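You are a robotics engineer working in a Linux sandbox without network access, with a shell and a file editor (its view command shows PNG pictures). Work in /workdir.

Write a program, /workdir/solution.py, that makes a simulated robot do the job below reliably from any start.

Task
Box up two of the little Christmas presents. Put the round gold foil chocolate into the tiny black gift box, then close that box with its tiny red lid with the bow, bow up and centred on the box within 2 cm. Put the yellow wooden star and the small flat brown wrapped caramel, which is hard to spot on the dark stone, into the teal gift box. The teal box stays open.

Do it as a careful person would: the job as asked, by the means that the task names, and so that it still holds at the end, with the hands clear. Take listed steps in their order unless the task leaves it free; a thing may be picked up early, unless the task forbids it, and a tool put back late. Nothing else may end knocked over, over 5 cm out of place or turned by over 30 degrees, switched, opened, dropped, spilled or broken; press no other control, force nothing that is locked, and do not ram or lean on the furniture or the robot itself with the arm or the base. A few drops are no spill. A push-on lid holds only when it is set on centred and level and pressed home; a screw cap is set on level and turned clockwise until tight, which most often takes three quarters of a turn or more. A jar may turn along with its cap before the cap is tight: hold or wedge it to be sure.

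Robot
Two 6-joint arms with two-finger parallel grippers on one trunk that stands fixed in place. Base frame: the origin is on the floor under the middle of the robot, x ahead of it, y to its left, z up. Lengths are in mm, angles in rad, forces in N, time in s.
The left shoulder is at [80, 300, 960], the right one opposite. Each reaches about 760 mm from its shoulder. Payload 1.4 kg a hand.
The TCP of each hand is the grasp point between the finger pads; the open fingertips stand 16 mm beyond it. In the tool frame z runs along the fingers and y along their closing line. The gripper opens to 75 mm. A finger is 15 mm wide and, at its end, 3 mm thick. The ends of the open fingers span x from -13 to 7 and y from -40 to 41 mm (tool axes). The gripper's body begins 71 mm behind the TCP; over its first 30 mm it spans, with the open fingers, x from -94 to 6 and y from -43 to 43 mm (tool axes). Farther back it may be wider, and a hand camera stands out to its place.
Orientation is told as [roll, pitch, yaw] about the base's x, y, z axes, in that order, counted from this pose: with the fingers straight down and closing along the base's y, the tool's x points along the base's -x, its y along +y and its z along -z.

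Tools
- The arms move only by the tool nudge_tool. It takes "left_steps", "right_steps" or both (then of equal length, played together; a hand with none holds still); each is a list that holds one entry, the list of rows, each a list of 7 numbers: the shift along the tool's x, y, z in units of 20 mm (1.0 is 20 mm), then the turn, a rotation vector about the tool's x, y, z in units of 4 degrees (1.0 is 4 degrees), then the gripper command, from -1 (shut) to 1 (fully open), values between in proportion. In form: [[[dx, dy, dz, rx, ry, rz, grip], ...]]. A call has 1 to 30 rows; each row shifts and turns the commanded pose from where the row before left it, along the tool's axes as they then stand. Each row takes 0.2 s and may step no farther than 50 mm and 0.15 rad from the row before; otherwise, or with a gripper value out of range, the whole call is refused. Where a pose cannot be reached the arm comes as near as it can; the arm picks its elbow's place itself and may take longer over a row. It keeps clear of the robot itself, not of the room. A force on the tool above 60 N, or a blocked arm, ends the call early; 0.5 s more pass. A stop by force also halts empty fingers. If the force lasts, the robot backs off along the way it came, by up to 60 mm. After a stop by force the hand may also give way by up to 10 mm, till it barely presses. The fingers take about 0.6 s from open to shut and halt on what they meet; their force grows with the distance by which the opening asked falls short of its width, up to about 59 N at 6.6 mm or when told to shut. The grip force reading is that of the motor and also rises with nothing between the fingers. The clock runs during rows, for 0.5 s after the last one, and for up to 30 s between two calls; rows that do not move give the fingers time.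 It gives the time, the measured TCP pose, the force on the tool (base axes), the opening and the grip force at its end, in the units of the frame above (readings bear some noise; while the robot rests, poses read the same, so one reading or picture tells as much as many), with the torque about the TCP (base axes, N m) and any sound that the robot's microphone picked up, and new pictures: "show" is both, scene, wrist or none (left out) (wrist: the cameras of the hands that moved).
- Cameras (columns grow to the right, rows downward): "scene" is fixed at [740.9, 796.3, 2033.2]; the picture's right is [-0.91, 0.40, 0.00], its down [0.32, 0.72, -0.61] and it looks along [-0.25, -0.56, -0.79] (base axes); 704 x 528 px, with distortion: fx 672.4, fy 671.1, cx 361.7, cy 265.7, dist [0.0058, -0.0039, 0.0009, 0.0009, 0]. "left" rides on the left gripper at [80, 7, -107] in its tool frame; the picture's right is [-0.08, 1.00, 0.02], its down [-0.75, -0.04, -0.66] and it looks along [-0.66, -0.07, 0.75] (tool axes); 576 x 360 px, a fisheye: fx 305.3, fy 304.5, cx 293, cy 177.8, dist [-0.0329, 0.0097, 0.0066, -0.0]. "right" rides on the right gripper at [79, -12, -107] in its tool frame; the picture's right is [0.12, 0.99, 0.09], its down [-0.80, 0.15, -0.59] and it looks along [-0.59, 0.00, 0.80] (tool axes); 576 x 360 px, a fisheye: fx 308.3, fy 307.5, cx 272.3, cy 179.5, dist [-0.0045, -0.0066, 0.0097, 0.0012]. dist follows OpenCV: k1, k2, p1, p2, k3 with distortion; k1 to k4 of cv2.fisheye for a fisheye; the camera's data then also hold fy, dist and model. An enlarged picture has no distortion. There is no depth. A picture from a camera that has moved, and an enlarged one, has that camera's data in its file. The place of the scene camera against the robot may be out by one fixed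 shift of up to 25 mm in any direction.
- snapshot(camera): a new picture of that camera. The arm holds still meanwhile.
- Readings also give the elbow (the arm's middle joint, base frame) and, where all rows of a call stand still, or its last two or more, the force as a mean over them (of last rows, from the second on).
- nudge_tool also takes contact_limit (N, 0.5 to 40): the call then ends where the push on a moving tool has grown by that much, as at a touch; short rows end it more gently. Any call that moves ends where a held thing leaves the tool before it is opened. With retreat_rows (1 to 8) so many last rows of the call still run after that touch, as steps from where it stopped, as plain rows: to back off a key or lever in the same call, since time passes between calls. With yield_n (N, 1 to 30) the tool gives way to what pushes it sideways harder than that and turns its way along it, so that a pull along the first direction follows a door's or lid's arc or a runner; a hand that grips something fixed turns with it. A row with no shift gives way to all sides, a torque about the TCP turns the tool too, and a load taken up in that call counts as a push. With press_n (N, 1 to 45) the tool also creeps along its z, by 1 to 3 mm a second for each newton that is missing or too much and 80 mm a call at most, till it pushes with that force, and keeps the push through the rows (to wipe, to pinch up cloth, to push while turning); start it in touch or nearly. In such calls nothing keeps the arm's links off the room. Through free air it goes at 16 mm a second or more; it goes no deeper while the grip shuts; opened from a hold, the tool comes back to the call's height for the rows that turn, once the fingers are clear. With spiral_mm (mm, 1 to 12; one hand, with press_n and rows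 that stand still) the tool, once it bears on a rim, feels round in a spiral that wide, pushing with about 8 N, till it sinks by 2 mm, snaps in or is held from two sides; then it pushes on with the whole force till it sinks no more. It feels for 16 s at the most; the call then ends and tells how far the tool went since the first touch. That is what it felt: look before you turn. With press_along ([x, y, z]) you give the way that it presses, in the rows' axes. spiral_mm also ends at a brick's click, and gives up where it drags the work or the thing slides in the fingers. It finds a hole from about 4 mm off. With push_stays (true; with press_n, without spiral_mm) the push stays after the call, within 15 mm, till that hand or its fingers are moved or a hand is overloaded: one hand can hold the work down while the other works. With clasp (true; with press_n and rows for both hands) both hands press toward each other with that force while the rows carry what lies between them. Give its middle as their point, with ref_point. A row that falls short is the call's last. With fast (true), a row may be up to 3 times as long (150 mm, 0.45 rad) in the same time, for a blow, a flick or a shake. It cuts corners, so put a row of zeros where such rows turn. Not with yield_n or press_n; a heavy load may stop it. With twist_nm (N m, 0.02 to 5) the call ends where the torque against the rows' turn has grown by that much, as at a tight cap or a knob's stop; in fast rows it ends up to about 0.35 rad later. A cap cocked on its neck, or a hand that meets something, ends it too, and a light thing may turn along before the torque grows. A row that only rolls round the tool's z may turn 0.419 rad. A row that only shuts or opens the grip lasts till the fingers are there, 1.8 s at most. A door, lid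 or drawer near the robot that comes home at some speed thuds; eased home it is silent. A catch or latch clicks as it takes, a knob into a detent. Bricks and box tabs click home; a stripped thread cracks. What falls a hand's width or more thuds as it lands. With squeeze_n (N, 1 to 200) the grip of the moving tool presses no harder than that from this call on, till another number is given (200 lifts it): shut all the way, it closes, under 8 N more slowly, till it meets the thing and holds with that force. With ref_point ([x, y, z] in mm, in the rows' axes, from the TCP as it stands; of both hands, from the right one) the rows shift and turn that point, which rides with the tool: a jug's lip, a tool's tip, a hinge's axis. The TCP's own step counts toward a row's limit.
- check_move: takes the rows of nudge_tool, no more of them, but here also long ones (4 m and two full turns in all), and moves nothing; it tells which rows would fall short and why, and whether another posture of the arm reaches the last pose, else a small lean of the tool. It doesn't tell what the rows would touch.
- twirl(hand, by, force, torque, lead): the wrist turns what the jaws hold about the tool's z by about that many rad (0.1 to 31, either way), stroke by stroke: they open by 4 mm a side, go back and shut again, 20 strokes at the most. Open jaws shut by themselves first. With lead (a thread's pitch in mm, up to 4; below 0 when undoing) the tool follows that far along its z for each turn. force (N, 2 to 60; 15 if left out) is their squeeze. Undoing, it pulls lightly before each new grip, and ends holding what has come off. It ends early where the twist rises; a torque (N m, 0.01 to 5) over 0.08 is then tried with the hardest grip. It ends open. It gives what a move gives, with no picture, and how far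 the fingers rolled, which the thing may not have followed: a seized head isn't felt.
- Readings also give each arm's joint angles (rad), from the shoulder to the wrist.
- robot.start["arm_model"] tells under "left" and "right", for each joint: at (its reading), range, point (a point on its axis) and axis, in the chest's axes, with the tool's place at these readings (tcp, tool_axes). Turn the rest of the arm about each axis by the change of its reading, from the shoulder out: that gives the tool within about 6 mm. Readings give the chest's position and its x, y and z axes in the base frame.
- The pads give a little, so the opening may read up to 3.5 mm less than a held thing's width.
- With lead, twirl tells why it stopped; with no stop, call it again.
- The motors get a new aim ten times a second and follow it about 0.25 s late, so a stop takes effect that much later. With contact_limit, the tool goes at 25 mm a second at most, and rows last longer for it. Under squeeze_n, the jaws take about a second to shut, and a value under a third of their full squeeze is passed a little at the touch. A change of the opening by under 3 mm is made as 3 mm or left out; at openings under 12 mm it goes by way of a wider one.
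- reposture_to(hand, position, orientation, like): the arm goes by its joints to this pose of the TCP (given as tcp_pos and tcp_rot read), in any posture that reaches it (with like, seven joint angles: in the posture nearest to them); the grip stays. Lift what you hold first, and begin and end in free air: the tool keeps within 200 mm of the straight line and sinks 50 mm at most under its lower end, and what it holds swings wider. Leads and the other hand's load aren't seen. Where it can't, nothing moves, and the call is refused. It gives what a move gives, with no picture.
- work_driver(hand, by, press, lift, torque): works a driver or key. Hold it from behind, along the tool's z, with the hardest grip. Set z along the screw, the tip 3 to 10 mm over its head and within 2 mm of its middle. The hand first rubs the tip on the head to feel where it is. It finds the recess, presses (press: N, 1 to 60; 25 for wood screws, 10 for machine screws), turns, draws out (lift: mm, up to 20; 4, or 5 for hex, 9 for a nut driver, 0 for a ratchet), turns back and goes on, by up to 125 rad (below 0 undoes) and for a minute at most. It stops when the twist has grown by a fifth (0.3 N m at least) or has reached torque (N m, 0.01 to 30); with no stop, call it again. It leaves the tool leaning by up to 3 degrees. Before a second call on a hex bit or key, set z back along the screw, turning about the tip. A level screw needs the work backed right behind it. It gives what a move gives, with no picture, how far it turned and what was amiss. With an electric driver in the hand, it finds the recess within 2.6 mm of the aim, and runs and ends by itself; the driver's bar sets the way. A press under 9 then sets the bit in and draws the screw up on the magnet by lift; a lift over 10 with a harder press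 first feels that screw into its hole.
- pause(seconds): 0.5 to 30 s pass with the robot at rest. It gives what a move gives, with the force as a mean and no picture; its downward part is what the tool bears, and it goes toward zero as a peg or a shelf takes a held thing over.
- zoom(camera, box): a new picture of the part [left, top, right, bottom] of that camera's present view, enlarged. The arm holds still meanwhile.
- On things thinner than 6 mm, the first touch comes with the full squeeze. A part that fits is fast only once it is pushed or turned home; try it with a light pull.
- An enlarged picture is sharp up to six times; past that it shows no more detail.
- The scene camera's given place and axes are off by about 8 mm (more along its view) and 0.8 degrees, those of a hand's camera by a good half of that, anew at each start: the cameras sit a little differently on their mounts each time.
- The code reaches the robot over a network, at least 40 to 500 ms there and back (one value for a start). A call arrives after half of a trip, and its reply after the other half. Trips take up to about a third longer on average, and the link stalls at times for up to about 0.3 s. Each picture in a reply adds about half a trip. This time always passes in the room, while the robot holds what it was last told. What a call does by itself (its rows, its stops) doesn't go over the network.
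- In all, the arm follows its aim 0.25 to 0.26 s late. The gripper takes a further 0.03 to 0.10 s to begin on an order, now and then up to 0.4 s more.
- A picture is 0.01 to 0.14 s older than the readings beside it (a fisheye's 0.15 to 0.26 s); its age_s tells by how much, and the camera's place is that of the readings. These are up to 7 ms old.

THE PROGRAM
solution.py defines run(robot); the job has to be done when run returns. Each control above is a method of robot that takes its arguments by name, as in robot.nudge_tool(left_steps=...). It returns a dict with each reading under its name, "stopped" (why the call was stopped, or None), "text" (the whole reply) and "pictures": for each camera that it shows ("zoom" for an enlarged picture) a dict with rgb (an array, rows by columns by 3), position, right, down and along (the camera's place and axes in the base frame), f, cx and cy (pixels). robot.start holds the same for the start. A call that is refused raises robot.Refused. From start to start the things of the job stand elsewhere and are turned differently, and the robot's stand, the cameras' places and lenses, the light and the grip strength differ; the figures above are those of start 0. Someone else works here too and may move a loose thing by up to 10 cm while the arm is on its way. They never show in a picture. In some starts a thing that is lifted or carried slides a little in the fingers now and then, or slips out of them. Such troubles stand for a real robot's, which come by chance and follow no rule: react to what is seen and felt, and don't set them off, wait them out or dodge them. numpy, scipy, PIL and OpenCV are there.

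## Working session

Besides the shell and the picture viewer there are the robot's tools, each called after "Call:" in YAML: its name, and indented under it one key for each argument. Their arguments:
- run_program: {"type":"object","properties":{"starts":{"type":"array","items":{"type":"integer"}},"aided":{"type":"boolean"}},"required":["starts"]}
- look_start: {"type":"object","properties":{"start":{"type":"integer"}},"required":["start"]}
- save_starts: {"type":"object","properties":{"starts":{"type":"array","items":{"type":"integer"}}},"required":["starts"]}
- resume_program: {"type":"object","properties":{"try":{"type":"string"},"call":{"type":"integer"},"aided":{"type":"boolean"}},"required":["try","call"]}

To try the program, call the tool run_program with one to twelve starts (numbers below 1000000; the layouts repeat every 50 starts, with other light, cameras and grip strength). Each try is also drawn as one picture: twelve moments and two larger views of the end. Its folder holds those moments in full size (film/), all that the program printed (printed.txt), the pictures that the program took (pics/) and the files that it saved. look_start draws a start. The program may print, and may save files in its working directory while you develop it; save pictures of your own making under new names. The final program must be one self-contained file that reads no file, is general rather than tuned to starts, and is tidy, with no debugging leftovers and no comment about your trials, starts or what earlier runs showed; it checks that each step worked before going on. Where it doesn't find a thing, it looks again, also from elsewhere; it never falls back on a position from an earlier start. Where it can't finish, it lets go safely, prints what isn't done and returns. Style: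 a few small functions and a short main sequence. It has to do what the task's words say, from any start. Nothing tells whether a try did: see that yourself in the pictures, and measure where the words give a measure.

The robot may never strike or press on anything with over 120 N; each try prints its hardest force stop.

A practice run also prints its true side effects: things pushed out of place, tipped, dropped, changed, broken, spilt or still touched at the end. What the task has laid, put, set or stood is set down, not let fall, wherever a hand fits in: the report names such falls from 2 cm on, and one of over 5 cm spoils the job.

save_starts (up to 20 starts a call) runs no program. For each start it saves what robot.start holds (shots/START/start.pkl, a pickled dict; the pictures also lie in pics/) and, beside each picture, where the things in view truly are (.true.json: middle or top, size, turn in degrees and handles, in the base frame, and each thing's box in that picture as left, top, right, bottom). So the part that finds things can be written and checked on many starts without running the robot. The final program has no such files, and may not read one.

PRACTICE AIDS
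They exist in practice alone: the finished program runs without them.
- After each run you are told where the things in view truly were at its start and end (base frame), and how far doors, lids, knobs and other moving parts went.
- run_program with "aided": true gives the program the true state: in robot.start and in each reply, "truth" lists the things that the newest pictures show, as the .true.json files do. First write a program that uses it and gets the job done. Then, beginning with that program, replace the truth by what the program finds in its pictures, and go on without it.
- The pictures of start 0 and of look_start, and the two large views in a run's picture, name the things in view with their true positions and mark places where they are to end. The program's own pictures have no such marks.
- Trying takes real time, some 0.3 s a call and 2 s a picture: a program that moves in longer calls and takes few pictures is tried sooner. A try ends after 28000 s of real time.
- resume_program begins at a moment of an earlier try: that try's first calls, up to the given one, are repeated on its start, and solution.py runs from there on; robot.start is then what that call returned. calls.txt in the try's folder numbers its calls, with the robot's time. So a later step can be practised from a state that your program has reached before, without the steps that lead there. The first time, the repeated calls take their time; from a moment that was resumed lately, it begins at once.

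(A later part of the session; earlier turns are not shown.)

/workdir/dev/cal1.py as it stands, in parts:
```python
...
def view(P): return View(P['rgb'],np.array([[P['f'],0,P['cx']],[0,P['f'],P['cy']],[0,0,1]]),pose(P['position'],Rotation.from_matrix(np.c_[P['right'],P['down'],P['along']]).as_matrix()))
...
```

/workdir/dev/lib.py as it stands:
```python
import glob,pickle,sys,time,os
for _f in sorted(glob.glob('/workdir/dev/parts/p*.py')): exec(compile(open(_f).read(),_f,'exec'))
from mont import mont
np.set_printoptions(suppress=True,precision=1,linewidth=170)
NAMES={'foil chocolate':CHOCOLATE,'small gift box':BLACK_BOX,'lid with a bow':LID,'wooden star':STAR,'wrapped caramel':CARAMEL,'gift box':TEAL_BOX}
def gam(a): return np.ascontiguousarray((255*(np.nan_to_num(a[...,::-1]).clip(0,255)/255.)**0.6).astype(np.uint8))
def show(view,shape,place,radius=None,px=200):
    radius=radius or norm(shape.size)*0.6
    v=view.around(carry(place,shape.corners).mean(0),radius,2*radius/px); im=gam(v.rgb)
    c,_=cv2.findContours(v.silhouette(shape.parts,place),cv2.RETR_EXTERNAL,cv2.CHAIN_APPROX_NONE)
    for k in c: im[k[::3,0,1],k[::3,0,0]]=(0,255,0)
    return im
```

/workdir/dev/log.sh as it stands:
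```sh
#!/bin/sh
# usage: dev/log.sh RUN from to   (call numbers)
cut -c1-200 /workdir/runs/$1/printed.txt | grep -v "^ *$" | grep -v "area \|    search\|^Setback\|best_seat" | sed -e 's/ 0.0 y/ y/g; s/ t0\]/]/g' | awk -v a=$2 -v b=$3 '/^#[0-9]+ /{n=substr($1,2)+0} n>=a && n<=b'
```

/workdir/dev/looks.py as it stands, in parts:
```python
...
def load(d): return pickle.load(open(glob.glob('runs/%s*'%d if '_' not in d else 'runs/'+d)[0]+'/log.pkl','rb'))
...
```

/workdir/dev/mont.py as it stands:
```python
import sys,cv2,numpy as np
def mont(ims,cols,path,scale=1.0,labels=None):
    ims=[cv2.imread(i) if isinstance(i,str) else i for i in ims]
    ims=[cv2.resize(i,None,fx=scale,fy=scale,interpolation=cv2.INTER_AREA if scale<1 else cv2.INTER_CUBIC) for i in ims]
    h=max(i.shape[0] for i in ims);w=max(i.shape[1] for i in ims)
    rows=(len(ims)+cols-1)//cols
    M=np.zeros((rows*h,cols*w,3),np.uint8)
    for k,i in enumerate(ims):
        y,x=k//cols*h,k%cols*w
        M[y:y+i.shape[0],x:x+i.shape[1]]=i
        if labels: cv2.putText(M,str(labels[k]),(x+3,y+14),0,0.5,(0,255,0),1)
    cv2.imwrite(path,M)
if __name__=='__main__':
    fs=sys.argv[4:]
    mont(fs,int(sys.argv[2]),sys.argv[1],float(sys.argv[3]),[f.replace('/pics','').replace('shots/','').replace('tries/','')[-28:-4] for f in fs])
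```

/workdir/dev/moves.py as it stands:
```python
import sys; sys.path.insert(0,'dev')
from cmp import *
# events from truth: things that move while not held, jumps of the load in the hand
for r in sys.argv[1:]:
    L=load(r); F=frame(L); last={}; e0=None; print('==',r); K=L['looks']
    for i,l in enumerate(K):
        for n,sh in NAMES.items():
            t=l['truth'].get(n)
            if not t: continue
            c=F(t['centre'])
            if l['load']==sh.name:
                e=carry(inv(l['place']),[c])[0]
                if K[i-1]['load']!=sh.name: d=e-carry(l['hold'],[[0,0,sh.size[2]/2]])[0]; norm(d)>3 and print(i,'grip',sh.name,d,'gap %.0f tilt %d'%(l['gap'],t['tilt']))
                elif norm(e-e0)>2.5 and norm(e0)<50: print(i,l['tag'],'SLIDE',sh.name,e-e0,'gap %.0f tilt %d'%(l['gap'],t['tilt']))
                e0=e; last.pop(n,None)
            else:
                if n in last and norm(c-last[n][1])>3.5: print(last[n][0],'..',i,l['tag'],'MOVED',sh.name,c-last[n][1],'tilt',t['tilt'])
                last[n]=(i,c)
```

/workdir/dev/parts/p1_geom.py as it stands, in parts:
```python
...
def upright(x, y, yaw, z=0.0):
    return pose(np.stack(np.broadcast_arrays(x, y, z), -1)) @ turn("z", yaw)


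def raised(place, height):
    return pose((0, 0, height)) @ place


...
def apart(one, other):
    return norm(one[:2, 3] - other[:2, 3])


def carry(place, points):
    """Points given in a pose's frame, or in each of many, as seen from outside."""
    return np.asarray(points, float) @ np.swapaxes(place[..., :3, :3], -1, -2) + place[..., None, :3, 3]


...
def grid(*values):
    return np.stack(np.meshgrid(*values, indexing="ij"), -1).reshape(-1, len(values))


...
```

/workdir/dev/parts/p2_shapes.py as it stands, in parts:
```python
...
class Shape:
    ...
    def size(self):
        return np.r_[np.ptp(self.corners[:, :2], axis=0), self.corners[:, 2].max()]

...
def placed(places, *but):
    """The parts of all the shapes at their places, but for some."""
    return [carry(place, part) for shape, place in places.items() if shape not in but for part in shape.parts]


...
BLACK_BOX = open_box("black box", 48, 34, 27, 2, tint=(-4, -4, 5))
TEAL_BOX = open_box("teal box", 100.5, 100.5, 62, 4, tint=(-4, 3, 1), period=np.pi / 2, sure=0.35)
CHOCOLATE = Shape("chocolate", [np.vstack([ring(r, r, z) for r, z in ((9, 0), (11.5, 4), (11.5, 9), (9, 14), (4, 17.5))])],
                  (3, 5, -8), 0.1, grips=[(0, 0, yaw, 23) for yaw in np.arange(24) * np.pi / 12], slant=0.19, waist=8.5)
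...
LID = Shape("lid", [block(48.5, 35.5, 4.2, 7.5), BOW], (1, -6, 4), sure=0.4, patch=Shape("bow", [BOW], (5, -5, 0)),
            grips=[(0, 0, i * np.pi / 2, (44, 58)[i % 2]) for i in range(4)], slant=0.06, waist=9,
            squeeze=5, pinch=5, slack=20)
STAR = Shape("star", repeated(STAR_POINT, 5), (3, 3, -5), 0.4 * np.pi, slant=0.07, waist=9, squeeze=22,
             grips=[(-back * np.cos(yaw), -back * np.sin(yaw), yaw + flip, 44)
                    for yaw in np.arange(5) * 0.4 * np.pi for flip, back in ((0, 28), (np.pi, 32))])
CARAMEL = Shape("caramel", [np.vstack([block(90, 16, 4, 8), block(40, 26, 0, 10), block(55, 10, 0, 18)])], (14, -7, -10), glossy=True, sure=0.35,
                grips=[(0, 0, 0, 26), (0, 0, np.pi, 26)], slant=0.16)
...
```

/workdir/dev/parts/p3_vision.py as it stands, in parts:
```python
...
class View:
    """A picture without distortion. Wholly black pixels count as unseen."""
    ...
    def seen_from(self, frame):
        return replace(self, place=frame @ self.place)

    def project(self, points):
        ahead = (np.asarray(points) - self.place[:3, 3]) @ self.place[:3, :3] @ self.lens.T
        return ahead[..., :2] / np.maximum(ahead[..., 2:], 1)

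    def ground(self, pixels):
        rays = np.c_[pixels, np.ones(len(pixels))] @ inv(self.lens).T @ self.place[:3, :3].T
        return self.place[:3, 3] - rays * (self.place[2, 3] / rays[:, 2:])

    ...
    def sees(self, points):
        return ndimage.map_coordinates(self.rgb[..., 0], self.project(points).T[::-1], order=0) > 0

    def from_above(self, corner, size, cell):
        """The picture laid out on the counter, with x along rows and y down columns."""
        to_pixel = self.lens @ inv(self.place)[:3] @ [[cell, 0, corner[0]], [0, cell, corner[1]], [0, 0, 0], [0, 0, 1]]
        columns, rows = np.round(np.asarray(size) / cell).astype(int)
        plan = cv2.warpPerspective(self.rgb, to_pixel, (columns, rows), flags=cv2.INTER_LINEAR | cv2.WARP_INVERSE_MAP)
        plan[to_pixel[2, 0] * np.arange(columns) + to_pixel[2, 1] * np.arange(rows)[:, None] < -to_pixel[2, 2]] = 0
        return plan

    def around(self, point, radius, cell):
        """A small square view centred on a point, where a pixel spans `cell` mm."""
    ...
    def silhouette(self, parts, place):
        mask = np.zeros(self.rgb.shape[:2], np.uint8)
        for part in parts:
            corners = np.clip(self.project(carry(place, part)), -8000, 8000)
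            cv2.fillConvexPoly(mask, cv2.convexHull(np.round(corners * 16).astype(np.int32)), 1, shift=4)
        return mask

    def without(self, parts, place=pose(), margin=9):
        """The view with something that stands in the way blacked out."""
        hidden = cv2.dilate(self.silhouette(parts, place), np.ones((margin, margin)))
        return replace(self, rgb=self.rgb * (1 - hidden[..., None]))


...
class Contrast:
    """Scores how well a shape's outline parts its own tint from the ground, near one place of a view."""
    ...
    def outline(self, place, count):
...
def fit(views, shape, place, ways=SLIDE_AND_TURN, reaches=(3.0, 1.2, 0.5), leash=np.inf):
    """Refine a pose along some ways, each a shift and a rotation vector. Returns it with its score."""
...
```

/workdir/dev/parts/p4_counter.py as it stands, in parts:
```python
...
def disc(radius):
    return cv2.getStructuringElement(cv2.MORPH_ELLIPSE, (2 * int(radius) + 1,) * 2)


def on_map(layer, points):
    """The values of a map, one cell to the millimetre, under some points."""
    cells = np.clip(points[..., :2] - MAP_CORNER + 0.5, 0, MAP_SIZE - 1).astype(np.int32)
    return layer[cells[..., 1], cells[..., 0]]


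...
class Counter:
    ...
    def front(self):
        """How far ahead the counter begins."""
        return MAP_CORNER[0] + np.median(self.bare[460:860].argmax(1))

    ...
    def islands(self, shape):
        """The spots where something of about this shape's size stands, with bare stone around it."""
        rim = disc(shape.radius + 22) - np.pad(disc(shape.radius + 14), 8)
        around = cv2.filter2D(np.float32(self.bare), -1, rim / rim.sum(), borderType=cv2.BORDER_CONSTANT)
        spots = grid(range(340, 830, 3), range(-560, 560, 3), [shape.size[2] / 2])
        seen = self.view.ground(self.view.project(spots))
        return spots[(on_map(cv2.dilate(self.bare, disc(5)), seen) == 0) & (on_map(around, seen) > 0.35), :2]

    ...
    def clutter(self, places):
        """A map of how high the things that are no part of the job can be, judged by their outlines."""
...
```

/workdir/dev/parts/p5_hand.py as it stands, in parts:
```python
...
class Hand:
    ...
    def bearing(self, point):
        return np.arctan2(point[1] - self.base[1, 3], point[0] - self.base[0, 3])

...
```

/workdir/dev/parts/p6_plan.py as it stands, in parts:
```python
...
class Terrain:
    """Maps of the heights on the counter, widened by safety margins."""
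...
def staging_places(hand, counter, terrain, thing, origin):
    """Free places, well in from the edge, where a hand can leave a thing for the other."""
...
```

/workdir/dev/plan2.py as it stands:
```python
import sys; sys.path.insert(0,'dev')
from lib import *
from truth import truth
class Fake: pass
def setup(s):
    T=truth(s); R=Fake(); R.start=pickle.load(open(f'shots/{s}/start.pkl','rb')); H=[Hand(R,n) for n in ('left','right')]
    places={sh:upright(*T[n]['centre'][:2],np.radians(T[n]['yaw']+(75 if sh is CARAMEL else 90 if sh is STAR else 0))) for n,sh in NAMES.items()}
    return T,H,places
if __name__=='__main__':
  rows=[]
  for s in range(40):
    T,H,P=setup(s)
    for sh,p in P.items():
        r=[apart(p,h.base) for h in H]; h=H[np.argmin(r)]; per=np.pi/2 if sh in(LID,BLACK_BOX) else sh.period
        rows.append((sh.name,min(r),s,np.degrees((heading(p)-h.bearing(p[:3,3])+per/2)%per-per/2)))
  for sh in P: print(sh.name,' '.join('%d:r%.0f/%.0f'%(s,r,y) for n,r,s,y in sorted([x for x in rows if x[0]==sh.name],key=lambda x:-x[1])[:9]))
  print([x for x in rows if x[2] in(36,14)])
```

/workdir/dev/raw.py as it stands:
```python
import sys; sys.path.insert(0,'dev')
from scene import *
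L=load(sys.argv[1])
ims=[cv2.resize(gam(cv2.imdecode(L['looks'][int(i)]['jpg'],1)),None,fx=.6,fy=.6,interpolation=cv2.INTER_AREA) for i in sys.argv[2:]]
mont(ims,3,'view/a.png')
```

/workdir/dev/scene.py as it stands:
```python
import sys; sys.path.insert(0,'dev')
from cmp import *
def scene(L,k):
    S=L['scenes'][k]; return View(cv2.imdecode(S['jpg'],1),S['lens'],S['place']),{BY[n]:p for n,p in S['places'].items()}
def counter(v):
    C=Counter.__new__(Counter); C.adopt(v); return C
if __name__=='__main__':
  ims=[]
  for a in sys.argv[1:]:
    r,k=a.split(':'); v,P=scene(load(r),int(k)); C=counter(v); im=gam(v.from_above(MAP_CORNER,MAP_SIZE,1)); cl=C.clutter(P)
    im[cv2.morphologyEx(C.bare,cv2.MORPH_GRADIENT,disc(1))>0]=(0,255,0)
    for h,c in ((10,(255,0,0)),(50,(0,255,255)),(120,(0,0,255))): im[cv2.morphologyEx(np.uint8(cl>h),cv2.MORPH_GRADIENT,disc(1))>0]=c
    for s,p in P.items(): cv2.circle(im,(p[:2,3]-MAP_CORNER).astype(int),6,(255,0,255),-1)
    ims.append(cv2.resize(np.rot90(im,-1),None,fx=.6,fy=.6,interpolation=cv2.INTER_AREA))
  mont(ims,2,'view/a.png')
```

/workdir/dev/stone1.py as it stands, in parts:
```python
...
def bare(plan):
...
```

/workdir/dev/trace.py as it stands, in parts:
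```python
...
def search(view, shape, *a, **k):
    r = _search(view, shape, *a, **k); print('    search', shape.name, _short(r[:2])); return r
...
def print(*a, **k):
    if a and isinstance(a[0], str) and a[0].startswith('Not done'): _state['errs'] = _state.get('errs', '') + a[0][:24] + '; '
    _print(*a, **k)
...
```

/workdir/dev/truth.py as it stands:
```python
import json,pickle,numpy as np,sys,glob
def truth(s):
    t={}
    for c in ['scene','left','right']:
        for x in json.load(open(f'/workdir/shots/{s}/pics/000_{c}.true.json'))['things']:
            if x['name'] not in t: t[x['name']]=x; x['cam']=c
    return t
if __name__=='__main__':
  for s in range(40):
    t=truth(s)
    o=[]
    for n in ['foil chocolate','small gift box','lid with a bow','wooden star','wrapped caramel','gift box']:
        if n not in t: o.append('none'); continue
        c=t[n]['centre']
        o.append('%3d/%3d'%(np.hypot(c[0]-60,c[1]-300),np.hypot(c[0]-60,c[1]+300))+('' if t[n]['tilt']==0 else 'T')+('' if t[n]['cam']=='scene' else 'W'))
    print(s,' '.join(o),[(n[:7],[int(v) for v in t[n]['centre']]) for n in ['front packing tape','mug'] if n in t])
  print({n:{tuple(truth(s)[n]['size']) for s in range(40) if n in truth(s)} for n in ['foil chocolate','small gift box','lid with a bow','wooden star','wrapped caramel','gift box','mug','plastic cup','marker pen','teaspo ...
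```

```bash
cd /workdir; grep -h "^mount" runs/030*/printed.txt | sed 's/.*off//' | tr '\n' ' '; echo; dev/log.sh 030_start30 130 180 | grep -v stock; echo; dev/log.sh 030_start76 180 215 | grep -v "  stock"; python3 dev/moves.py 030_start30 030_start76 030_start81; dev/log.sh 030_start81 330 365
```

```text
 [0.6 0.3 0.3 0.2 0.3]  [0.5 0.6 0.4 0.3 0.3]  [0.3 0.1 0.4 1.  0.4]  [0.3 0.2 0.4 0.1 0.7]  [0.5 0.3 0.2 0.5 0.2]  [0.1 0.5 0.5 0.3 0.1]  [0.3 0.3 0.4 0.2 0.2]  [0.4 0.2 0.4 0.  0.3]  [0.6 0.2 0.3 0.1 0.1]  [0.4 0.1 0.1 0.4 0.2]  [0.2 0.2 0.3 0.3 0.3]  [0.2 0.2 0.3 0.3 0.5]  [0.5 0.3 0.4 0.4 0.3]  [ 5.1 20.6  0.1  0.3  0.1]  [0.7 0.4 0.1 0.1 0.3]  [0.6 2.4 0.1 0.4 0.5]  [0.2 0.4 0.6 0.4 0.3]  [0.4 0.2 0.2 0.3 0.2]  [0.3 0.2 0.1 0.1 0.3]  [0.3 0.  0.5 0.3 0.2] 
#139 pick . right lid [-7.2 0.0 18.8 y180 t46] 44
      look30 [524.0 -311.8 80.1 y-107 t48] reg 52 [-1.7 -1.7  0.7]
    confirm lid () wrist 0.73
      look31 [532.2 -308.3 57.2 y-109 t47] reg 50 [ 0.4 -0.5  0.2]
      look32 [531.5 -305.3 44.2 y-115 t48] reg 39 [ 0.4  0.8 -1.4]
      look33 [528.3 -305.2 46.3 y-112 t47] reg 36 [0.5 1.5 0. ]
      look34 [529.4 -306.4 46.6 y-111 t47] reg 40 [0.5 1.  0.1]
    confirm lid () wrist 0.71
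#149 touch_down . right [527.4 -307.7 18.8 y-115 t46]
      look35 [527.9 -308.6 19.1 y-115 t46] reg 17 [0.6 0.  0.2]
    grip 39.0 -> gap 39.1 force 0.3 [527.8 -308.6 18.8 y-115 t46]
      look36 [526.5 -309.5 47.4 y-111 t47] reg 48 [-1.1 -0.6 -0.4]
#159 seat . right black box
      look37 [639.6 -333.0 88.2 y136 t48] reg 35 [-0.1  0.3  1. ]
    confirm black box () wrist 0.85
      look38 [644.9 -332.2 70.2 y137 t48] reg 70 [-0.1 -0.5 -0.1]
      look39 [644.7 -330.9 57.3 y138 t47] reg 63 [ 0.4  0.4 -0.4]
    confirm black box () wrist 0.86
#165 touch_down . right [643.4 -331.1 46.1 y139 t46]
#168 release . right 20 39
    grip 59.1 -> gap 59.3 force 0.1 [642.8 -330.6 45.0 y139 t46]
      look40 [642.9 -331.3 67.4 y137 t47] reg 57 [-0.2  0.1 -0.4]
    plan_move (left right) . . star teal box . -> (left [-8.8 -25.4 20.4 y70 t28] 44 None)

#180 pick . right star [-35.9 0.0 17.7 y180 t54] 44
      look44 [697.8 -388.0 84.3 y180 t59] reg 66 [ 3.6 -4.7  1.4]
    confirm star () wrist 0.77
      look45 [699.1 -373.4 55.0 y-178 t57] reg 77 [-0.4  0.4  0.4]
      look46 [698.0 -372.7 45.8 y-178 t57] reg 74 [-0.1  2.7  0.9]
      look47 [696.9 -374.3 42.0 y-178 t56] reg 73 [-0.2  0.6  0.1]
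      look48 [697.8 -380.3 33.2 y-178 t56] reg 59 [ 0.5 -0.8 -1.1]
    confirm star 0.774 wrist 0.23
#192 touch_down . right [696.1 -379.5 17.7 y-177 t54]
      look49 [696.1 -379.6 17.9 y-177 t54] reg NONE
    grip 0.0 -> gap 43.7 force 17.8 [695.8 -379.4 16.9 y-177 t54]
      look50 [698.0 -379.8 42.5 y-176 t56] reg 100 [ 0.8 -0.4 -0.5]
#199 stage . right [400.0 0.0 y70]
      look51 [390.1 -37.5 54.7 y-107 t57] reg NONE
      look52 [386.9 -31.0 49.2 y-107 t57] reg NONE
      look53 [387.9 -32.5 32.7 y-109 t55] reg NONE
#206 touch_down . right [387.5 -33.6 17.9 y-110 t54]
#208 release . right 15 45
    grip 58.7 -> gap 58.8 force 0.1 [387.0 -32.9 17.9 y-110 t54]
#213 take_stock .
== 030_start30
19 .. 20 pick MOVED chocolate [-42.3 -14.4   0. ] tilt 0
37 seat SLIDE lid [-1.7  1.8  1.9] gap 39 tilt 4
45 grip star [ 5.2 -0.8 -5.2] gap 44 tilt 4
46 seat SLIDE star [1.5 3.7 2. ] gap 44 tilt 49
55 seat SLIDE caramel [ 1.2 -1.8  2.3] gap 27 tilt 35
56 seat SLIDE caramel [-1.8  1.6 -1.7] gap 27 tilt 34
== 030_start76
50 grip star [ 0.8 -2.8 -0.9] gap 44 tilt 2
51 stage SLIDE star [ 1.   4.7 -1.5] gap 44 tilt 4
53 stage SLIDE star [-0.9  2.3  0.5] gap 44 tilt 2
95 grip caramel [-2.2  0.1  2.8] gap 29 tilt 3
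== 030_start81
64 grip star [-4.4 -1.7  0.6] gap 44 tilt 5
73 seat SLIDE star [-3.3 -0.4  1.4] gap 44 tilt 20
#331 touch_down . left [718.1 98.4 55.6 y158 t68]
#335 release . left 5 77.7
    grip 48.7 -> gap 48.7 force 0.1 [718.2 98.4 54.8 y157 t68]
#340 take_stock .
  stock teal box[698.5 105.6 y74] star*[700.4 105.5 y88] lid*[533.3 250.5 27.0 y85] black box[535.7 251.7 y77] chocolate*[534.5 252.7 y78] caramel[426.4 -369.4 y85 t
    plan_move (left right) . . caramel teal box . -> (right [6.0 -0.0 19.8 y-0 t35] 26 [540.0 -40.0 y172])
#350 pick . right caramel [6.0 -0.0 19.8 y-0 t35] 26
      look76 [424.1 -362.8 75.2 y79 t34] reg 33 [ 0.6 -0.3  1.1]
    confirm caramel None wrist -0.01
      look77 [429.2 -363.7 59.5 y80 t35] reg 65 [0.2 0.2 0.4]
      look78 [429.5 -363.9 50.6 y81 t35] reg 60 [-0.  -0.1  0.4]
    confirm caramel None wrist -0.09
#358 touch_down . right [426.9 -363.5 19.8 y85 t35]
      look79 [426.2 -363.5 18.9 y85 t35] reg 32 [ 0.3 -0.2 -0.2]
    grip 0.0 -> gap 0.0 force 25.4 [426.6 -363.5 18.9 y85 t35]
SETBACK #364 the fingers do not feel the caramel
#364 recover .
    grip 15.0 -> gap 15.1 force 0.0 [426.6 -364.0 21.8 y84 t36]
```

```bash
cd /workdir && grep "search caramel" runs/030_start81/printed.txt | head -9 | cut -c1-120; grep -c take_stock runs/030_start76/printed.txt; python3 dev/scene.py 030_start76:3 030_start81:7
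```

```text
    search caramel (([427.5 -357.2 0.0 y86 t0] 0.491) ([625.3 434.4 0.0 y98 t0] 0.427))
    search caramel (([427.7 -356.3 0.0 y86 t0] 0.455) ([625.4 433.1 0.0 y96 t0] 0.448))
    search caramel (([427.3 -360.5 0.0 y86 t0] 0.445) ([626.9 431.4 0.0 y97 t0] 0.425))
    search caramel (([428.2 -346.6 0.0 y86 t0] 0.442) ([629.2 421.2 0.0 y111 t0] 0.421))
    search caramel (([427.4 -356.6 0.0 y85 t0] 0.43) ([631.2 425.0 0.0 y106 t0] 0.394))
    search caramel (([430.7 -312.5 0.0 y87 t0] 0.415) ([729.0 -363.0 0.0 y19 t0] 0.414))
    search caramel (([426.3 -370.0 0.0 y85 t0] 0.527) ([629.6 420.7 0.0 y113 t0] 0.435))
12
```

View /workdir/view/a.png

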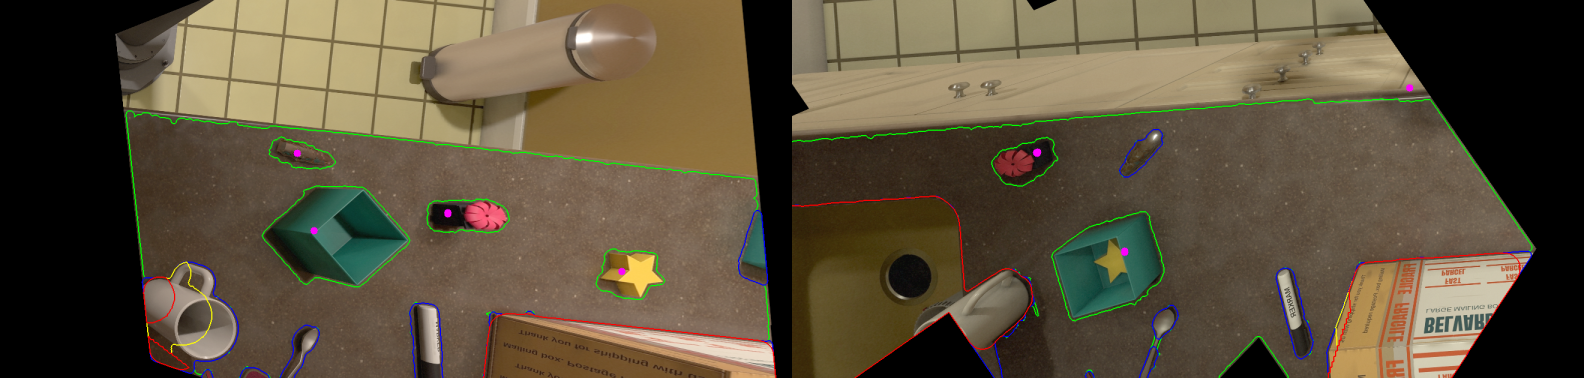

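```bash
cd /workdir && cat > /tmp/d.py <<'E'
import sys; sys.path.insert(0,'dev')
from scene import *
from plan2 import setup
L=load('030_start76'); k=max(i for i,s in enumerate(L['scenes']) if s['n']<=180); v,P=scene(L,k); C=counter(v); cl=C.clutter(P); T,H,_=setup(26)
t=Terrain(cl,{a:b for a,b in P.items() if a is not STAR})
print(k,np.unique(staging_places(H[1],C,t,STAR,P[STAR])[:,:2,3],axis=0),C.bare.mean(),C.front())
E
python3 /tmp/d.py; python3 dev/scene.py 030_start76:4 030_start76:2; cat > dev/mkset.py <<'E'
import sys; sys.path.insert(0,'dev')
from scene import *
from truth import truth
os.makedirs('dev/set',exist_ok=True)
for r in sorted(glob.glob('runs/0[2-9][0-9]_*/log.pkl')):
    n=r.split('/')[1]; s=int(n.split('start')[1]); f='dev/set/%d.pkl'%s
    if os.path.exists(f) or int(n[:3])<23: continue
    L=load(n); v,P=scene(L,0); T=truth(s%50)
    names=[k for k in ('gift box','small gift box','foil chocolate','lid with a bow','wooden star') if NAMES[k] in P]
    M,inl=cv2.estimateAffinePartial2D(np.float32([T[k]['centre'][:2] for k in names]),np.float32([P[NAMES[k]][:2,3] for k in names]),ransacReprojThreshold=6)
    a=np.arctan2(M[1,0],M[0,0]); true={sh.name:upright(*(M@np.r_[T[k]['centre'][:2],1]),a+np.radians(T[k]['yaw']+(75 if sh is CARAMEL else 90 if sh is STAR else 0))) for k,sh in NAMES.items()}
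    pickle.dump(dict(L['scenes'][0],true=true),open(f,'wb'))
    if inl.sum()<5: print(s,inl.ravel())
E
python3 dev/mkset.py; ls dev/set | wc -l
```

```text
3 [[ 400.    0.]
 [ 570.  -10.]
 [ 580. -200.]] 0.3390957190957191 511.5
8 [0 1 1 1 1]
33 [0 1 1 1 1]
39 [0 1 1 1 1]
45
```

View /workdir/view/a.png

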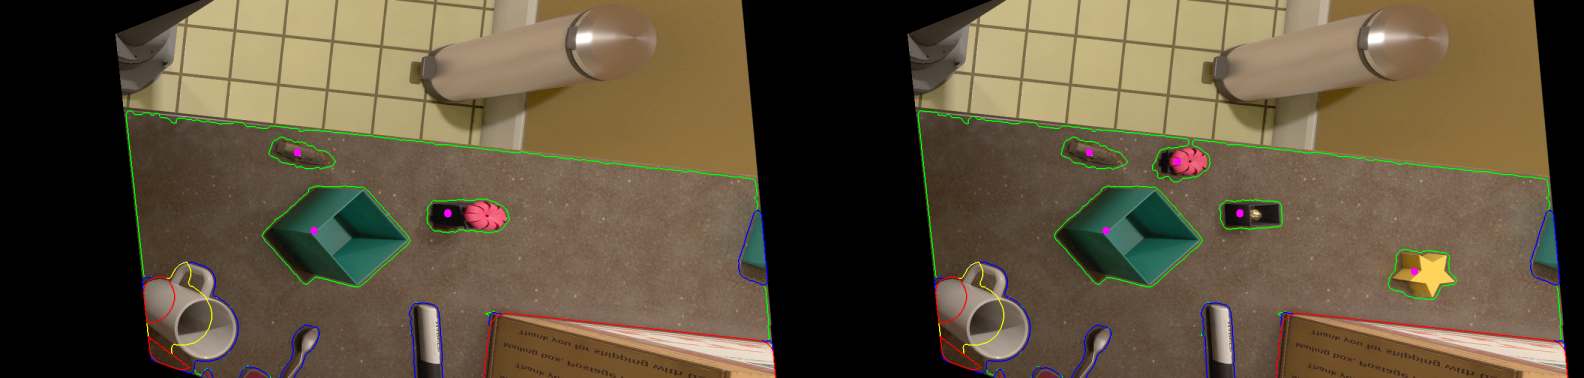

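```bash
cd /workdir && python3 - <<'E'
import sys; sys.path.insert(0,'dev'); from ed import ed
ed('p6','''    spots = grid(range(400, 700, 10), range(-200, 201, 10))''','''    spots = grid(range(380, 720, 5), range(-200, 201, 5))''',
''' + 1000 * (room < 8)
    chosen = []
    for spot in spots[np.argsort(costs)]:''','''
    chosen = []
    for spot in spots[room > 5][np.argsort(costs[room > 5])]:''',
'''return np.array([upright(*spot, hand.bearing(spot) + yaw) for spot in chosen for yaw in yaws])''','''return np.reshape([upright(*spot, hand.bearing(spot) + yaw) for spot in chosen for yaw in yaws], (-1, 4, 4))''')
E
cat > dev/sets.py <<'E'
import sys; sys.path.insert(0,'dev')
from scene import *
def each(only=None):
    for s in sorted(int(os.path.basename(f)[:-4]) for f in glob.glob('dev/set/*.pkl')):
        if only and s not in only: continue
        S=pickle.load(open('dev/set/%d.pkl'%s,'rb'))
        yield s,counter(View(cv2.imdecode(S['jpg'],1),S['lens'],S['place'])),{BY[n]:p for n,p in S['places'].items()},{BY[n]:p for n,p in S['true'].items()}
E
cat > /tmp/d.py <<'E'
import sys; sys.path.insert(0,'dev')
from sets import *
ims=[]
for s,C,P,T in each():
    p=T[CARAMEL]; v=C.view.seen_from(inv(raised(p,8))); im=gam(v.from_above(np.array([-65,-35]),(130,70),0.65))
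    b=on_map(C.bare,C.view.ground(C.view.project(carry(raised(p,8),grid(np.arange(108)*.65-35,np.arange(200)*.65-65,[0])[:,[1,0,2]])))).reshape(108,200)
    e=cv2.morphologyEx(b,cv2.MORPH_GRADIENT,np.ones((2,2)))>0; e[::2]=0; e[:,::2]=0; im[e]=(0,255,0)
    cv2.putText(im,'%d %.2f'%(s,fit([C.view],CARAMEL,p)[1]),(2,12),0,.45,(255,255,255)); ims.append(im)
mont(ims,7,'view/a.png')
E
python3 /tmp/d.py
```

```text
(no output)
```

View /workdir/view/a.png

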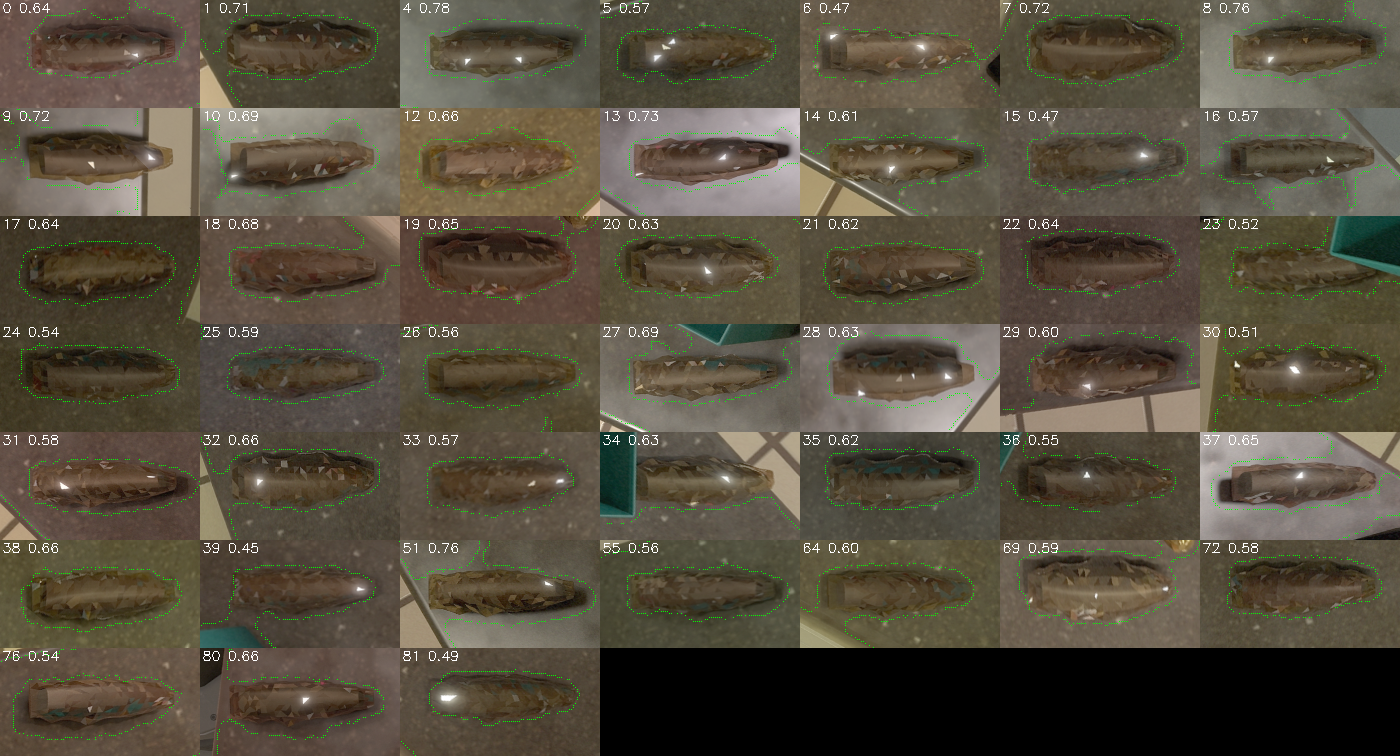

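```bash
cd /workdir && cat > dev/find2.py <<'E'
import sys; sys.path.insert(0,'dev')
from sets import *
import lib
out=[]
for s,C,P,T in each():
    if s%2!=int(sys.argv[1]): continue
    others={}
    for shape in (TEAL_BOX, STAR, LID, BLACK_BOX, CHOCOLATE, CARAMEL):
        t=P[shape] if shape is TEAL_BOX else T[shape]
        if shape in (BLACK_BOX,CHOCOLATE,CARAMEL,LID):
            view, spots = C.view.without(placed(others), margin=3), C.islands(shape)
            spots = spots[view.sees(np.insert(spots, 2, shape.size[2] / 2, 1))]
            for rank,(place,score) in enumerate(search(view, shape, spots, 22 if shape is CARAMEL else 7)):
                judge = Contrast(C.view, shape, place, 10, 3.0); points, inward = judge.outline(place, 60)
                outside, inside = (on_map(C.bare, judge.view.ground(points + way * inward)) for way in (-7, 2))
                v=view.around(carry(place,shape.corners).mean(0),shape.radius+20,0.7); g=np.log(v.rgb.mean(2)+6); m=v.silhouette(shape.parts,place)
                e=abs(cv2.GaussianBlur(g,(5,5),0.9)-cv2.GaussianBlur(g,(9,9),2.2)); ringm=cv2.dilate(m,disc(22))>cv2.dilate(m,disc(10))
                out.append((s,shape.name,apart(place,t),score,np.mean(outside>inside),np.nanmedian(e[m>0])/np.nanmedian(e[ringm]),*place[:2,3]))
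        others[shape]=P[shape]
pickle.dump(out,open('/tmp/f%s.pkl'%sys.argv[1],'wb'))
E
(python3 dev/find2.py 0 & python3 dev/find2.py 1; wait) 2>&1 | tail -3; cat > /tmp/g.py <<'E'
import pickle,numpy as np
R=pickle.load(open('/tmp/f0.pkl','rb'))+pickle.load(open('/tmp/f1.pkl','rb'))
for n in ('lid','black box','chocolate','caramel'):
    rows=[]
    for s in sorted({r[0] for r in R}):
        c=[r for r in R if r[0]==s and r[1]==n]; m=lambda r:r[3]+.4*r[4]
        t=max([r for r in c if r[2]<12],key=m,default=None); f=max([r for r in c if r[2]>35],key=m,default=None)
        if t is None: print('MISSING',n,s); continue
        if f: rows.append((m(t)-m(f),s,t[3:6],f[3:]))
    print(n)
    for d,s,t,f in sorted(rows)[:3 if n!='caramel' else 7]: print('  %.2f'%d,s,np.round(t,2).tolist(),np.round(f,2).tolist())
c=np.array([r[2:6] for r in R if r[1]=='caramel'])
print(np.percentile(c[c[:,0]<8,1:],[0,10,50],axis=0).round(2)); print(np.nanpercentile(c[(c[:,0]>35)&(c[:,1]>.3),1:],[50,90,100],axis=0).round(2))
E
python3 /tmp/g.py
```

```text
lid
  0.27 30 [0.63, 0.36, 5.02] [0.24, 0.64, 10.89, 651.12, -334.17]
  0.44 17 [0.6, 0.8, 2.22] [0.34, 0.36, 1.26, 785.57, 220.18]
  0.44 25 [0.61, 0.93, 3.83] [0.34, 0.48, 1.33, 821.7, 173.85]
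black box
  0.28 28 [0.7, 0.82, 2.45] [0.61, 0.35, 4.19, 703.98, 191.68]
  0.31 17 [0.64, 0.95, 4.04] [0.55, 0.39, 1.5, 599.52, 574.15]
  0.35 18 [0.78, 0.92, 1.87] [0.55, 0.63, 2.08, 657.55, 543.73]
chocolate
  0.26 12 [0.61, 0.91, 5.02] [0.48, 0.57, 3.24, 654.48, 89.79]
  0.32 26 [0.74, 0.72, 3.53] [0.4, 0.76, 1.95, 572.33, 138.62]
  0.32 8 [0.75, 0.91, 3.69] [0.52, 0.67, 4.34, 386.07, 52.07]
caramel
  0.02 39 [0.48, 0.73, 2.05] [0.55, 0.48, 1.51, 822.91, 271.78]
  0.12 81 [0.45, 0.78, 1.57] [0.49, 0.39, 1.79, 427.47, -357.19]
  0.13 6 [0.41, 0.88, 2.53] [0.42, 0.52, 1.63, 663.59, 118.47]
  0.14 17 [0.58, 0.91, 2.27] [0.56, 0.61, 1.09, 764.7, 220.7]
  0.15 23 [0.53, 0.76, 2.62] [0.52, 0.42, 1.13, 830.1, 23.05]
  0.16 29 [0.61, 0.56, 4.28] [0.49, 0.47, 0.97, 683.26, -321.24]
  0.17 36 [0.56, 0.87, 2.46] [0.47, 0.64, 1.35, 837.39, 151.42]
[[0.41 0.3  1.8 ]
 [0.55 0.75 2.24]
 [0.63 0.96 3.11]]
[[ 0.37  0.27  1.34]
 [ 0.45  0.48  2.24]
 [ 0.68  0.69 14.03]]
```

```bash
cd /workdir && dev/log.sh 030_start30 48 130 | grep -v "confirm" | cut -c1-150; cat > /tmp/d.py <<'E'
import sys; sys.path.insert(0,'dev')
from scene import *
L=load('030_start30')
last=None
for i,l in enumerate(L['looks']):
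    t=l['truth'].get('lid with a bow')
    if t:
        k={a:b for a,b in t.items() if a not in('box','name','boxes')}
        if k!=last and i<42: print(i,l['tag'],str(k)[:230])
        last=k
    if 'places' in l and 'lid' in l['places'] and i<30:
        c=carry(l['place'],[l['eye'][:3,3]])[0]-l['places']['lid'][:3,3]
        if norm(c)<100: print('   cam',i,c)
E
python3 /tmp/d.py
```

```text
#48 take_stock .
  stock teal box[724.1 78.2 y62] star[551.7 289.0 y34] lid[530.9 -300.8 y66] black box[649.1 -336.2 y139] chocolate[710.9 -23.7 y-3] caramel[568.9 128
#60 drag . chocolate right [713.1 -22.8 45.6 y113 t65] [671.6 -40.4 45.6 y113 t65]
      look16 [711.8 -25.0 104.8 y113 t69] reg 23 [ 2.  -0.3 -1.5]
      look17 [714.6 -24.0 82.6 y113 t68] reg NONE
      look18 [715.2 -23.5 63.7 y113 t67] reg 23 [ 0.3  0.  -0.8]
      look19 [715.0 -23.5 60.9 y113 t67] reg 28 [ 0.3 -0.2 -0.3]
#69 touch_down . right [713.1 -22.8 45.6 y113 t65]
#78 take_stock .
  stock teal box[724.3 78.1 y62] star[551.7 289.1 y34] lid[530.8 -300.6 y67] black box[648.9 -336.0 y139] chocolate[668.5 -39.4 y9] caramel[565.8 128.
    plan_move (left right) . . chocolate black box . -> (right [-7.4 -2.0 18.0 y-165 t52] 23 None)
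#90 pick . right chocolate [-7.4 -2.0 18.0 y-165 t52] 23
      look20 [660.5 -42.6 85.0 y-156 t58] reg 51 [-0.9  0.2  0.5]
      look21 [663.7 -41.1 53.8 y-156 t55] reg 65 [ 0.3 -0.   0.2]
      look22 [663.8 -41.3 48.0 y-156 t55] reg 63 [-0.3  0.7  0.1]
#99 touch_down . right [661.4 -42.1 18.0 y-156 t52]
      look23 [661.6 -42.3 18.1 y-156 t52] reg 44 [ 0.6 -0.4 -0.1]
    grip 0.0 -> gap 22.1 force 10.3 [661.6 -41.8 16.9 y-156 t52]
      look24 [663.4 -41.8 39.4 y-156 t54] reg 82 [ 0.  -0.2 -0.9]
#109 seat . right black box
      look25 [649.9 -343.0 76.2 y-127 t54] reg 38 [1.8 0.5 1.4]
      look26 [640.3 -340.7 68.7 y-128 t53] reg 54 [ 0.1 -0.3  0.3]
      look27 [642.7 -340.9 75.1 y-127 t54] reg 55 [0.1 0.1 0.5]
      look28 [645.8 -341.7 55.1 y-129 t53] reg 51 [ 0.2  0.5 -0.1]
      look29 [644.4 -341.8 46.9 y-130 t52] reg 54 [ 0.4 -0.  -0.1]
#119 touch_down . right [643.9 -341.6 34.0 y-132 t52]
#122 release . right 5 51
    grip 27.1 -> gap 27.1 force 0.0 [643.7 -341.2 31.5 y-132 t51]
#127 take_stock .
  stock teal box[724.3 78.2 y62] star[551.7 289.0 y34] lid[530.8 -300.8 y66] black box[649.2 -336.3 y139] chocolate*[648.5 -335.2 y34] caramel[566.3 1
    plan_move (left right) . . lid black box . -> (right [-7.2 0.0 18.8 y180 t46] 44 None)
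0  {'centre': [525.0, -286.0, 915.0], 'size': [58.0, 44.0, 20.0], 'yaw': -116.0, 'tilt': 0, 'foot_top_z': [905.0, 924.0]}
36 touch_down {'centre': [526.0, -287.0, 943.0], 'size': [58.0, 44.0, 20.0], 'yaw': -117.0, 'tilt': 3, 'foot_top_z': [931.0, 954.0]}
37 seat {'centre': [642.0, -325.0, 984.0], 'size': [58.0, 44.0, 20.0], 'yaw': 138.0, 'tilt': 4, 'foot_top_z': [971.0, 996.0]}
38 seat {'centre': [647.0, -324.0, 965.0], 'size': [58.0, 44.0, 20.0], 'yaw': 138.0, 'tilt': 2, 'foot_top_z': [954.0, 977.0]}
39 seat {'centre': [646.0, -323.0, 953.0], 'size': [58.0, 44.0, 20.0], 'yaw': 138.0, 'tilt': 1, 'foot_top_z': [942.0, 963.0]}
40 release {'centre': [644.0, -322.0, 939.0], 'size': [58.0, 44.0, 20.0], 'yaw': 138.0, 'tilt': 7, 'foot_top_z': [926.0, 953.0]}
```

```bash
cd /workdir && sed -n 150,176p runs/030_start30/calls.txt | cut -c1-110; printf 'def run(robot):\n    print({k: v for k, v in robot.start.items() if k.startswith("right") and "joint" not in k})\n' > solution.py
```

```text
150 226.3 s nudge_tool
151 227.6 s nudge_tool
152 228.7 s nudge_tool
153 229.8 s nudge_tool
154 230.0 s zoom
155 233.1 s nudge_tool
156 234.2 s nudge_tool
157 237.1 s nudge_tool
158 239.0 s nudge_tool
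159 239.2 s zoom
160 245.4 s nudge_tool
161 245.7 s zoom
162 247.7 s nudge_tool
163 247.9 s zoom
164 249.6 s nudge_tool
165 249.8 s zoom
166 251.5 s nudge_tool
167 252.6 s nudge_tool
168 253.8 s nudge_tool
169 255.2 s nudge_tool
170 257.2 s nudge_tool
171 257.4 s zoom
172 264.6 s nudge_tool
173 266.8 s nudge_tool
174 267.8 s reposture_to
175 268.0 s zoom
176 268.3 s zoom
```

Call:
resume_program:
  try: "runs/030_start30"
  call: 164
  aided: true

```text
start 30: the program ran to its end; ended at 250 s after 0 calls; force stops 0; side effects: ring box lid broken; ring box lid is still touched; picture: runs/031_start30/film.png
truly, at the start (base frame, mm): foil chocolate middle [705.0, -12.0, 914.0], turned -68.0 degrees; small gift box middle [642.0, -321.0, 918.0], turned -41.0 degrees; lid with a bow middle [525.0, -286.0, 915.0], turned -116.0 degrees; wooden star middle [546.0, 302.0, 913.0], turned 16.0 degrees; gift box middle [719.0, 89.0, 936.0], turned -28.0 degrees; wrapped caramel middle [564.0, 142.0, 914.0], turned -82.0 degrees; front packing tape middle [777.0, -356.0, 990.0], turned -90.0 degrees; mug middle [807.0, 292.0, 954.0], turned -131.0 degrees
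truly, at the end (base frame, mm): foil chocolate middle [642.0, -321.0, 918.0], turned -44.0 degrees; small gift box middle [642.0, -321.0, 918.0], turned -41.0 degrees; lid with a bow middle [646.0, -323.0, 953.0], turned 138.0 degrees; wooden star middle [546.0, 302.0, 913.0], turned 16.0 degrees; gift box middle [719.0, 89.0, 936.0], turned -28.0 degrees; wrapped caramel middle [564.0, 142.0, 914.0], turned -82.0 degrees; front packing tape middle [777.0, -356.0, 990.0], turned -90.0 degrees; marker pen middle [836.0, -158.0, 914.0], turned -100.0 degrees; brown parcel end middle [927.0, -329.0, 990.0], turned -90.0 degrees; marker cap middle [887.0, -168.0, 913.0], turned -100.0 degrees; top packing tape middle [927.0, -357.0, 1075.0], turned -90.0 degrees; top kitchen chest drawer middle [790.0, -58.0, 773.0], slid to 0.0 (shut 0.0, open 585.0); box lid middle [669.0, -699.0, 926.0], turned -139.0 degrees; second kitchen chest drawer middle [790.0, -58.0, 629.0], slid to 0.0 (shut 0.0, open 585.0)
truly, parts that move: top kitchen chest drawer slides from 0 (shut) to 585 (open) mm: 0 at the start, 0 to 0 on the way, 0 at the end; second kitchen chest drawer slides from 0 (shut) to 585 (open) mm: 0 at the start, 0 to 0 on the way, 0 at the end
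{'right_tcp_pos': [642.3, -316.7, 962.6], 'right_tcp_rot': [0.07, -0.822, -0.813], 'right_ft_force': [3.2, -0.1, 2.7], 'right_moment': [-0.01, 0.04, 0.0], 'right_finger_gap': 39.1, 'right_grip_force': 0.2, 'right_elbow': [277.1, -282.0, 1134.2]}
```

```bash
cd /workdir && printf 'def run(robot):\n    print(robot.start["stopped"], {k: v for k, v in robot.start.items() if k.startswith("right") and "joint" not in k}, robot.start["text"][:300])\n' > solution.py; for r in runs/030*/ runs/029*/; do awk '/pick . (left|right) lid/{p=1} p&&/touch_down/{n=substr($1,2)} p&&/ grip /{g=$2" "$5" f"$7} p&&/^#[0-9]+ (seat|stage)/{print n,substr($1,2),g; p=0}' $r/printed.txt | while read a b g; do echo -n "${r#runs/} $g: "; awk -v a=$a -v b=$b '$1>a&&$1<=b{if(z)printf "%.1f ",$2-t; if($4=="zoom")z=1} {t=$2}' $r/calls.txt; echo; done; done | paste - - 
```

```text
030_start30/ 39.0 39.1 f0.3: 3.1 1.1 2.9 1.9 0.2 	030_start33/ 53.0 51.8 f0.0: 3.1 0.9 3.0 1.8 0.0 
030_start33/ 39.0 38.3 f0.8: 2.8 1.0 2.7 1.8 0.1 	030_start51/ 39.0 38.6 f1.4: 2.3 1.0 2.8 1.7 0.1 
030_start51/ 53.0 51.5 f0.5: 2.3 1.0 2.7 1.8 0.1 	030_start55/ 53.0 51.9 f2.0: 3.2 1.0 2.9 1.9 0.2 
030_start55/ 39.0 38.3 f2.7: 2.9 1.1 3.1 1.9 0.2 	030_start64/ 53.0 52.1 f0.3: 2.8 1.0 3.0 1.9 0.1 
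030_start64/ 39.0 39.1 f0.1: 3.2 1.5 3.0 1.9 0.1 	030_start69/ 53.0 52.5 f4.0: 3.0 1.0 3.0 1.8 0.1 
030_start69/ 39.0 39.8 f3.9: 2.9 1.0 3.0 1.8 0.1 	030_start72/ 39.0 38.1 f2.3: 3.5 1.3 3.3 2.1 0.4 
030_start76/ 53.0 51.7 f1.1: 3.3 1.2 3.1 2.0 0.3 	030_start76/ 53.0 52.5 f0.7: 2.5 1.2 3.1 2.0 0.3 
030_start80/ 39.0 39.4 f2.1: 2.8 2.8 1.8 0.1 	030_start81/ 53.0 52.4 f0.5: 3.0 1.2 3.1 2.0 0.3 
030_start81/ 53.0 52.1 f0.5: 2.7 1.1 3.2 2.0 0.3 	029_start15/ 53.0 52.5 f1.3: 2.8 1.0 2.8 1.8 0.0 
029_start24/ 53.0 52.4 f0.9: 3.0 1.1 3.1 1.9 0.2 	029_start26/ 39.0 38.4 f1.2: 2.9 1.0 2.8 1.9 0.1 
029_start26/ 53.0 52.4 f0.5: 2.4 1.0 3.0 1.9 0.1 	029_start27/ 53.0 52.1 f0.7: 2.7 1.1 2.9 1.8 0.1 
029_start28/ 39.0 38.8 f0.8: 3.1 1.1 3.1 1.9 0.2 	029_start28/ 53.0 52.5 f0.8: 2.9 1.1 2.9 1.9 0.2 
029_start29/ 53.0 52.2 f0.9: 2.8 2.9 1.8 0.0 	029_start34/ 39.0 38.5 f2.0: 3.3 1.3 3.1 2.1 0.4 
029_start35/ 39.0 38.8 f0.6: 2.7 1.0 3.0 1.7 0.1 	029_start36/ 53.0 52.0 f0.7: 3.0 1.0 3.1 1.8 0.2 
029_start38/ 53.0 52.4 f0.8: 2.8 1.0 3.0 1.8 0.0 	029_start39/ 53.0 52.6 f1.7: 3.1 1.1 3.2 1.9 0.2 
029_start39/ 39.0 38.7 f1.7: 2.6 1.1 3.1 2.0 0.2 	
```

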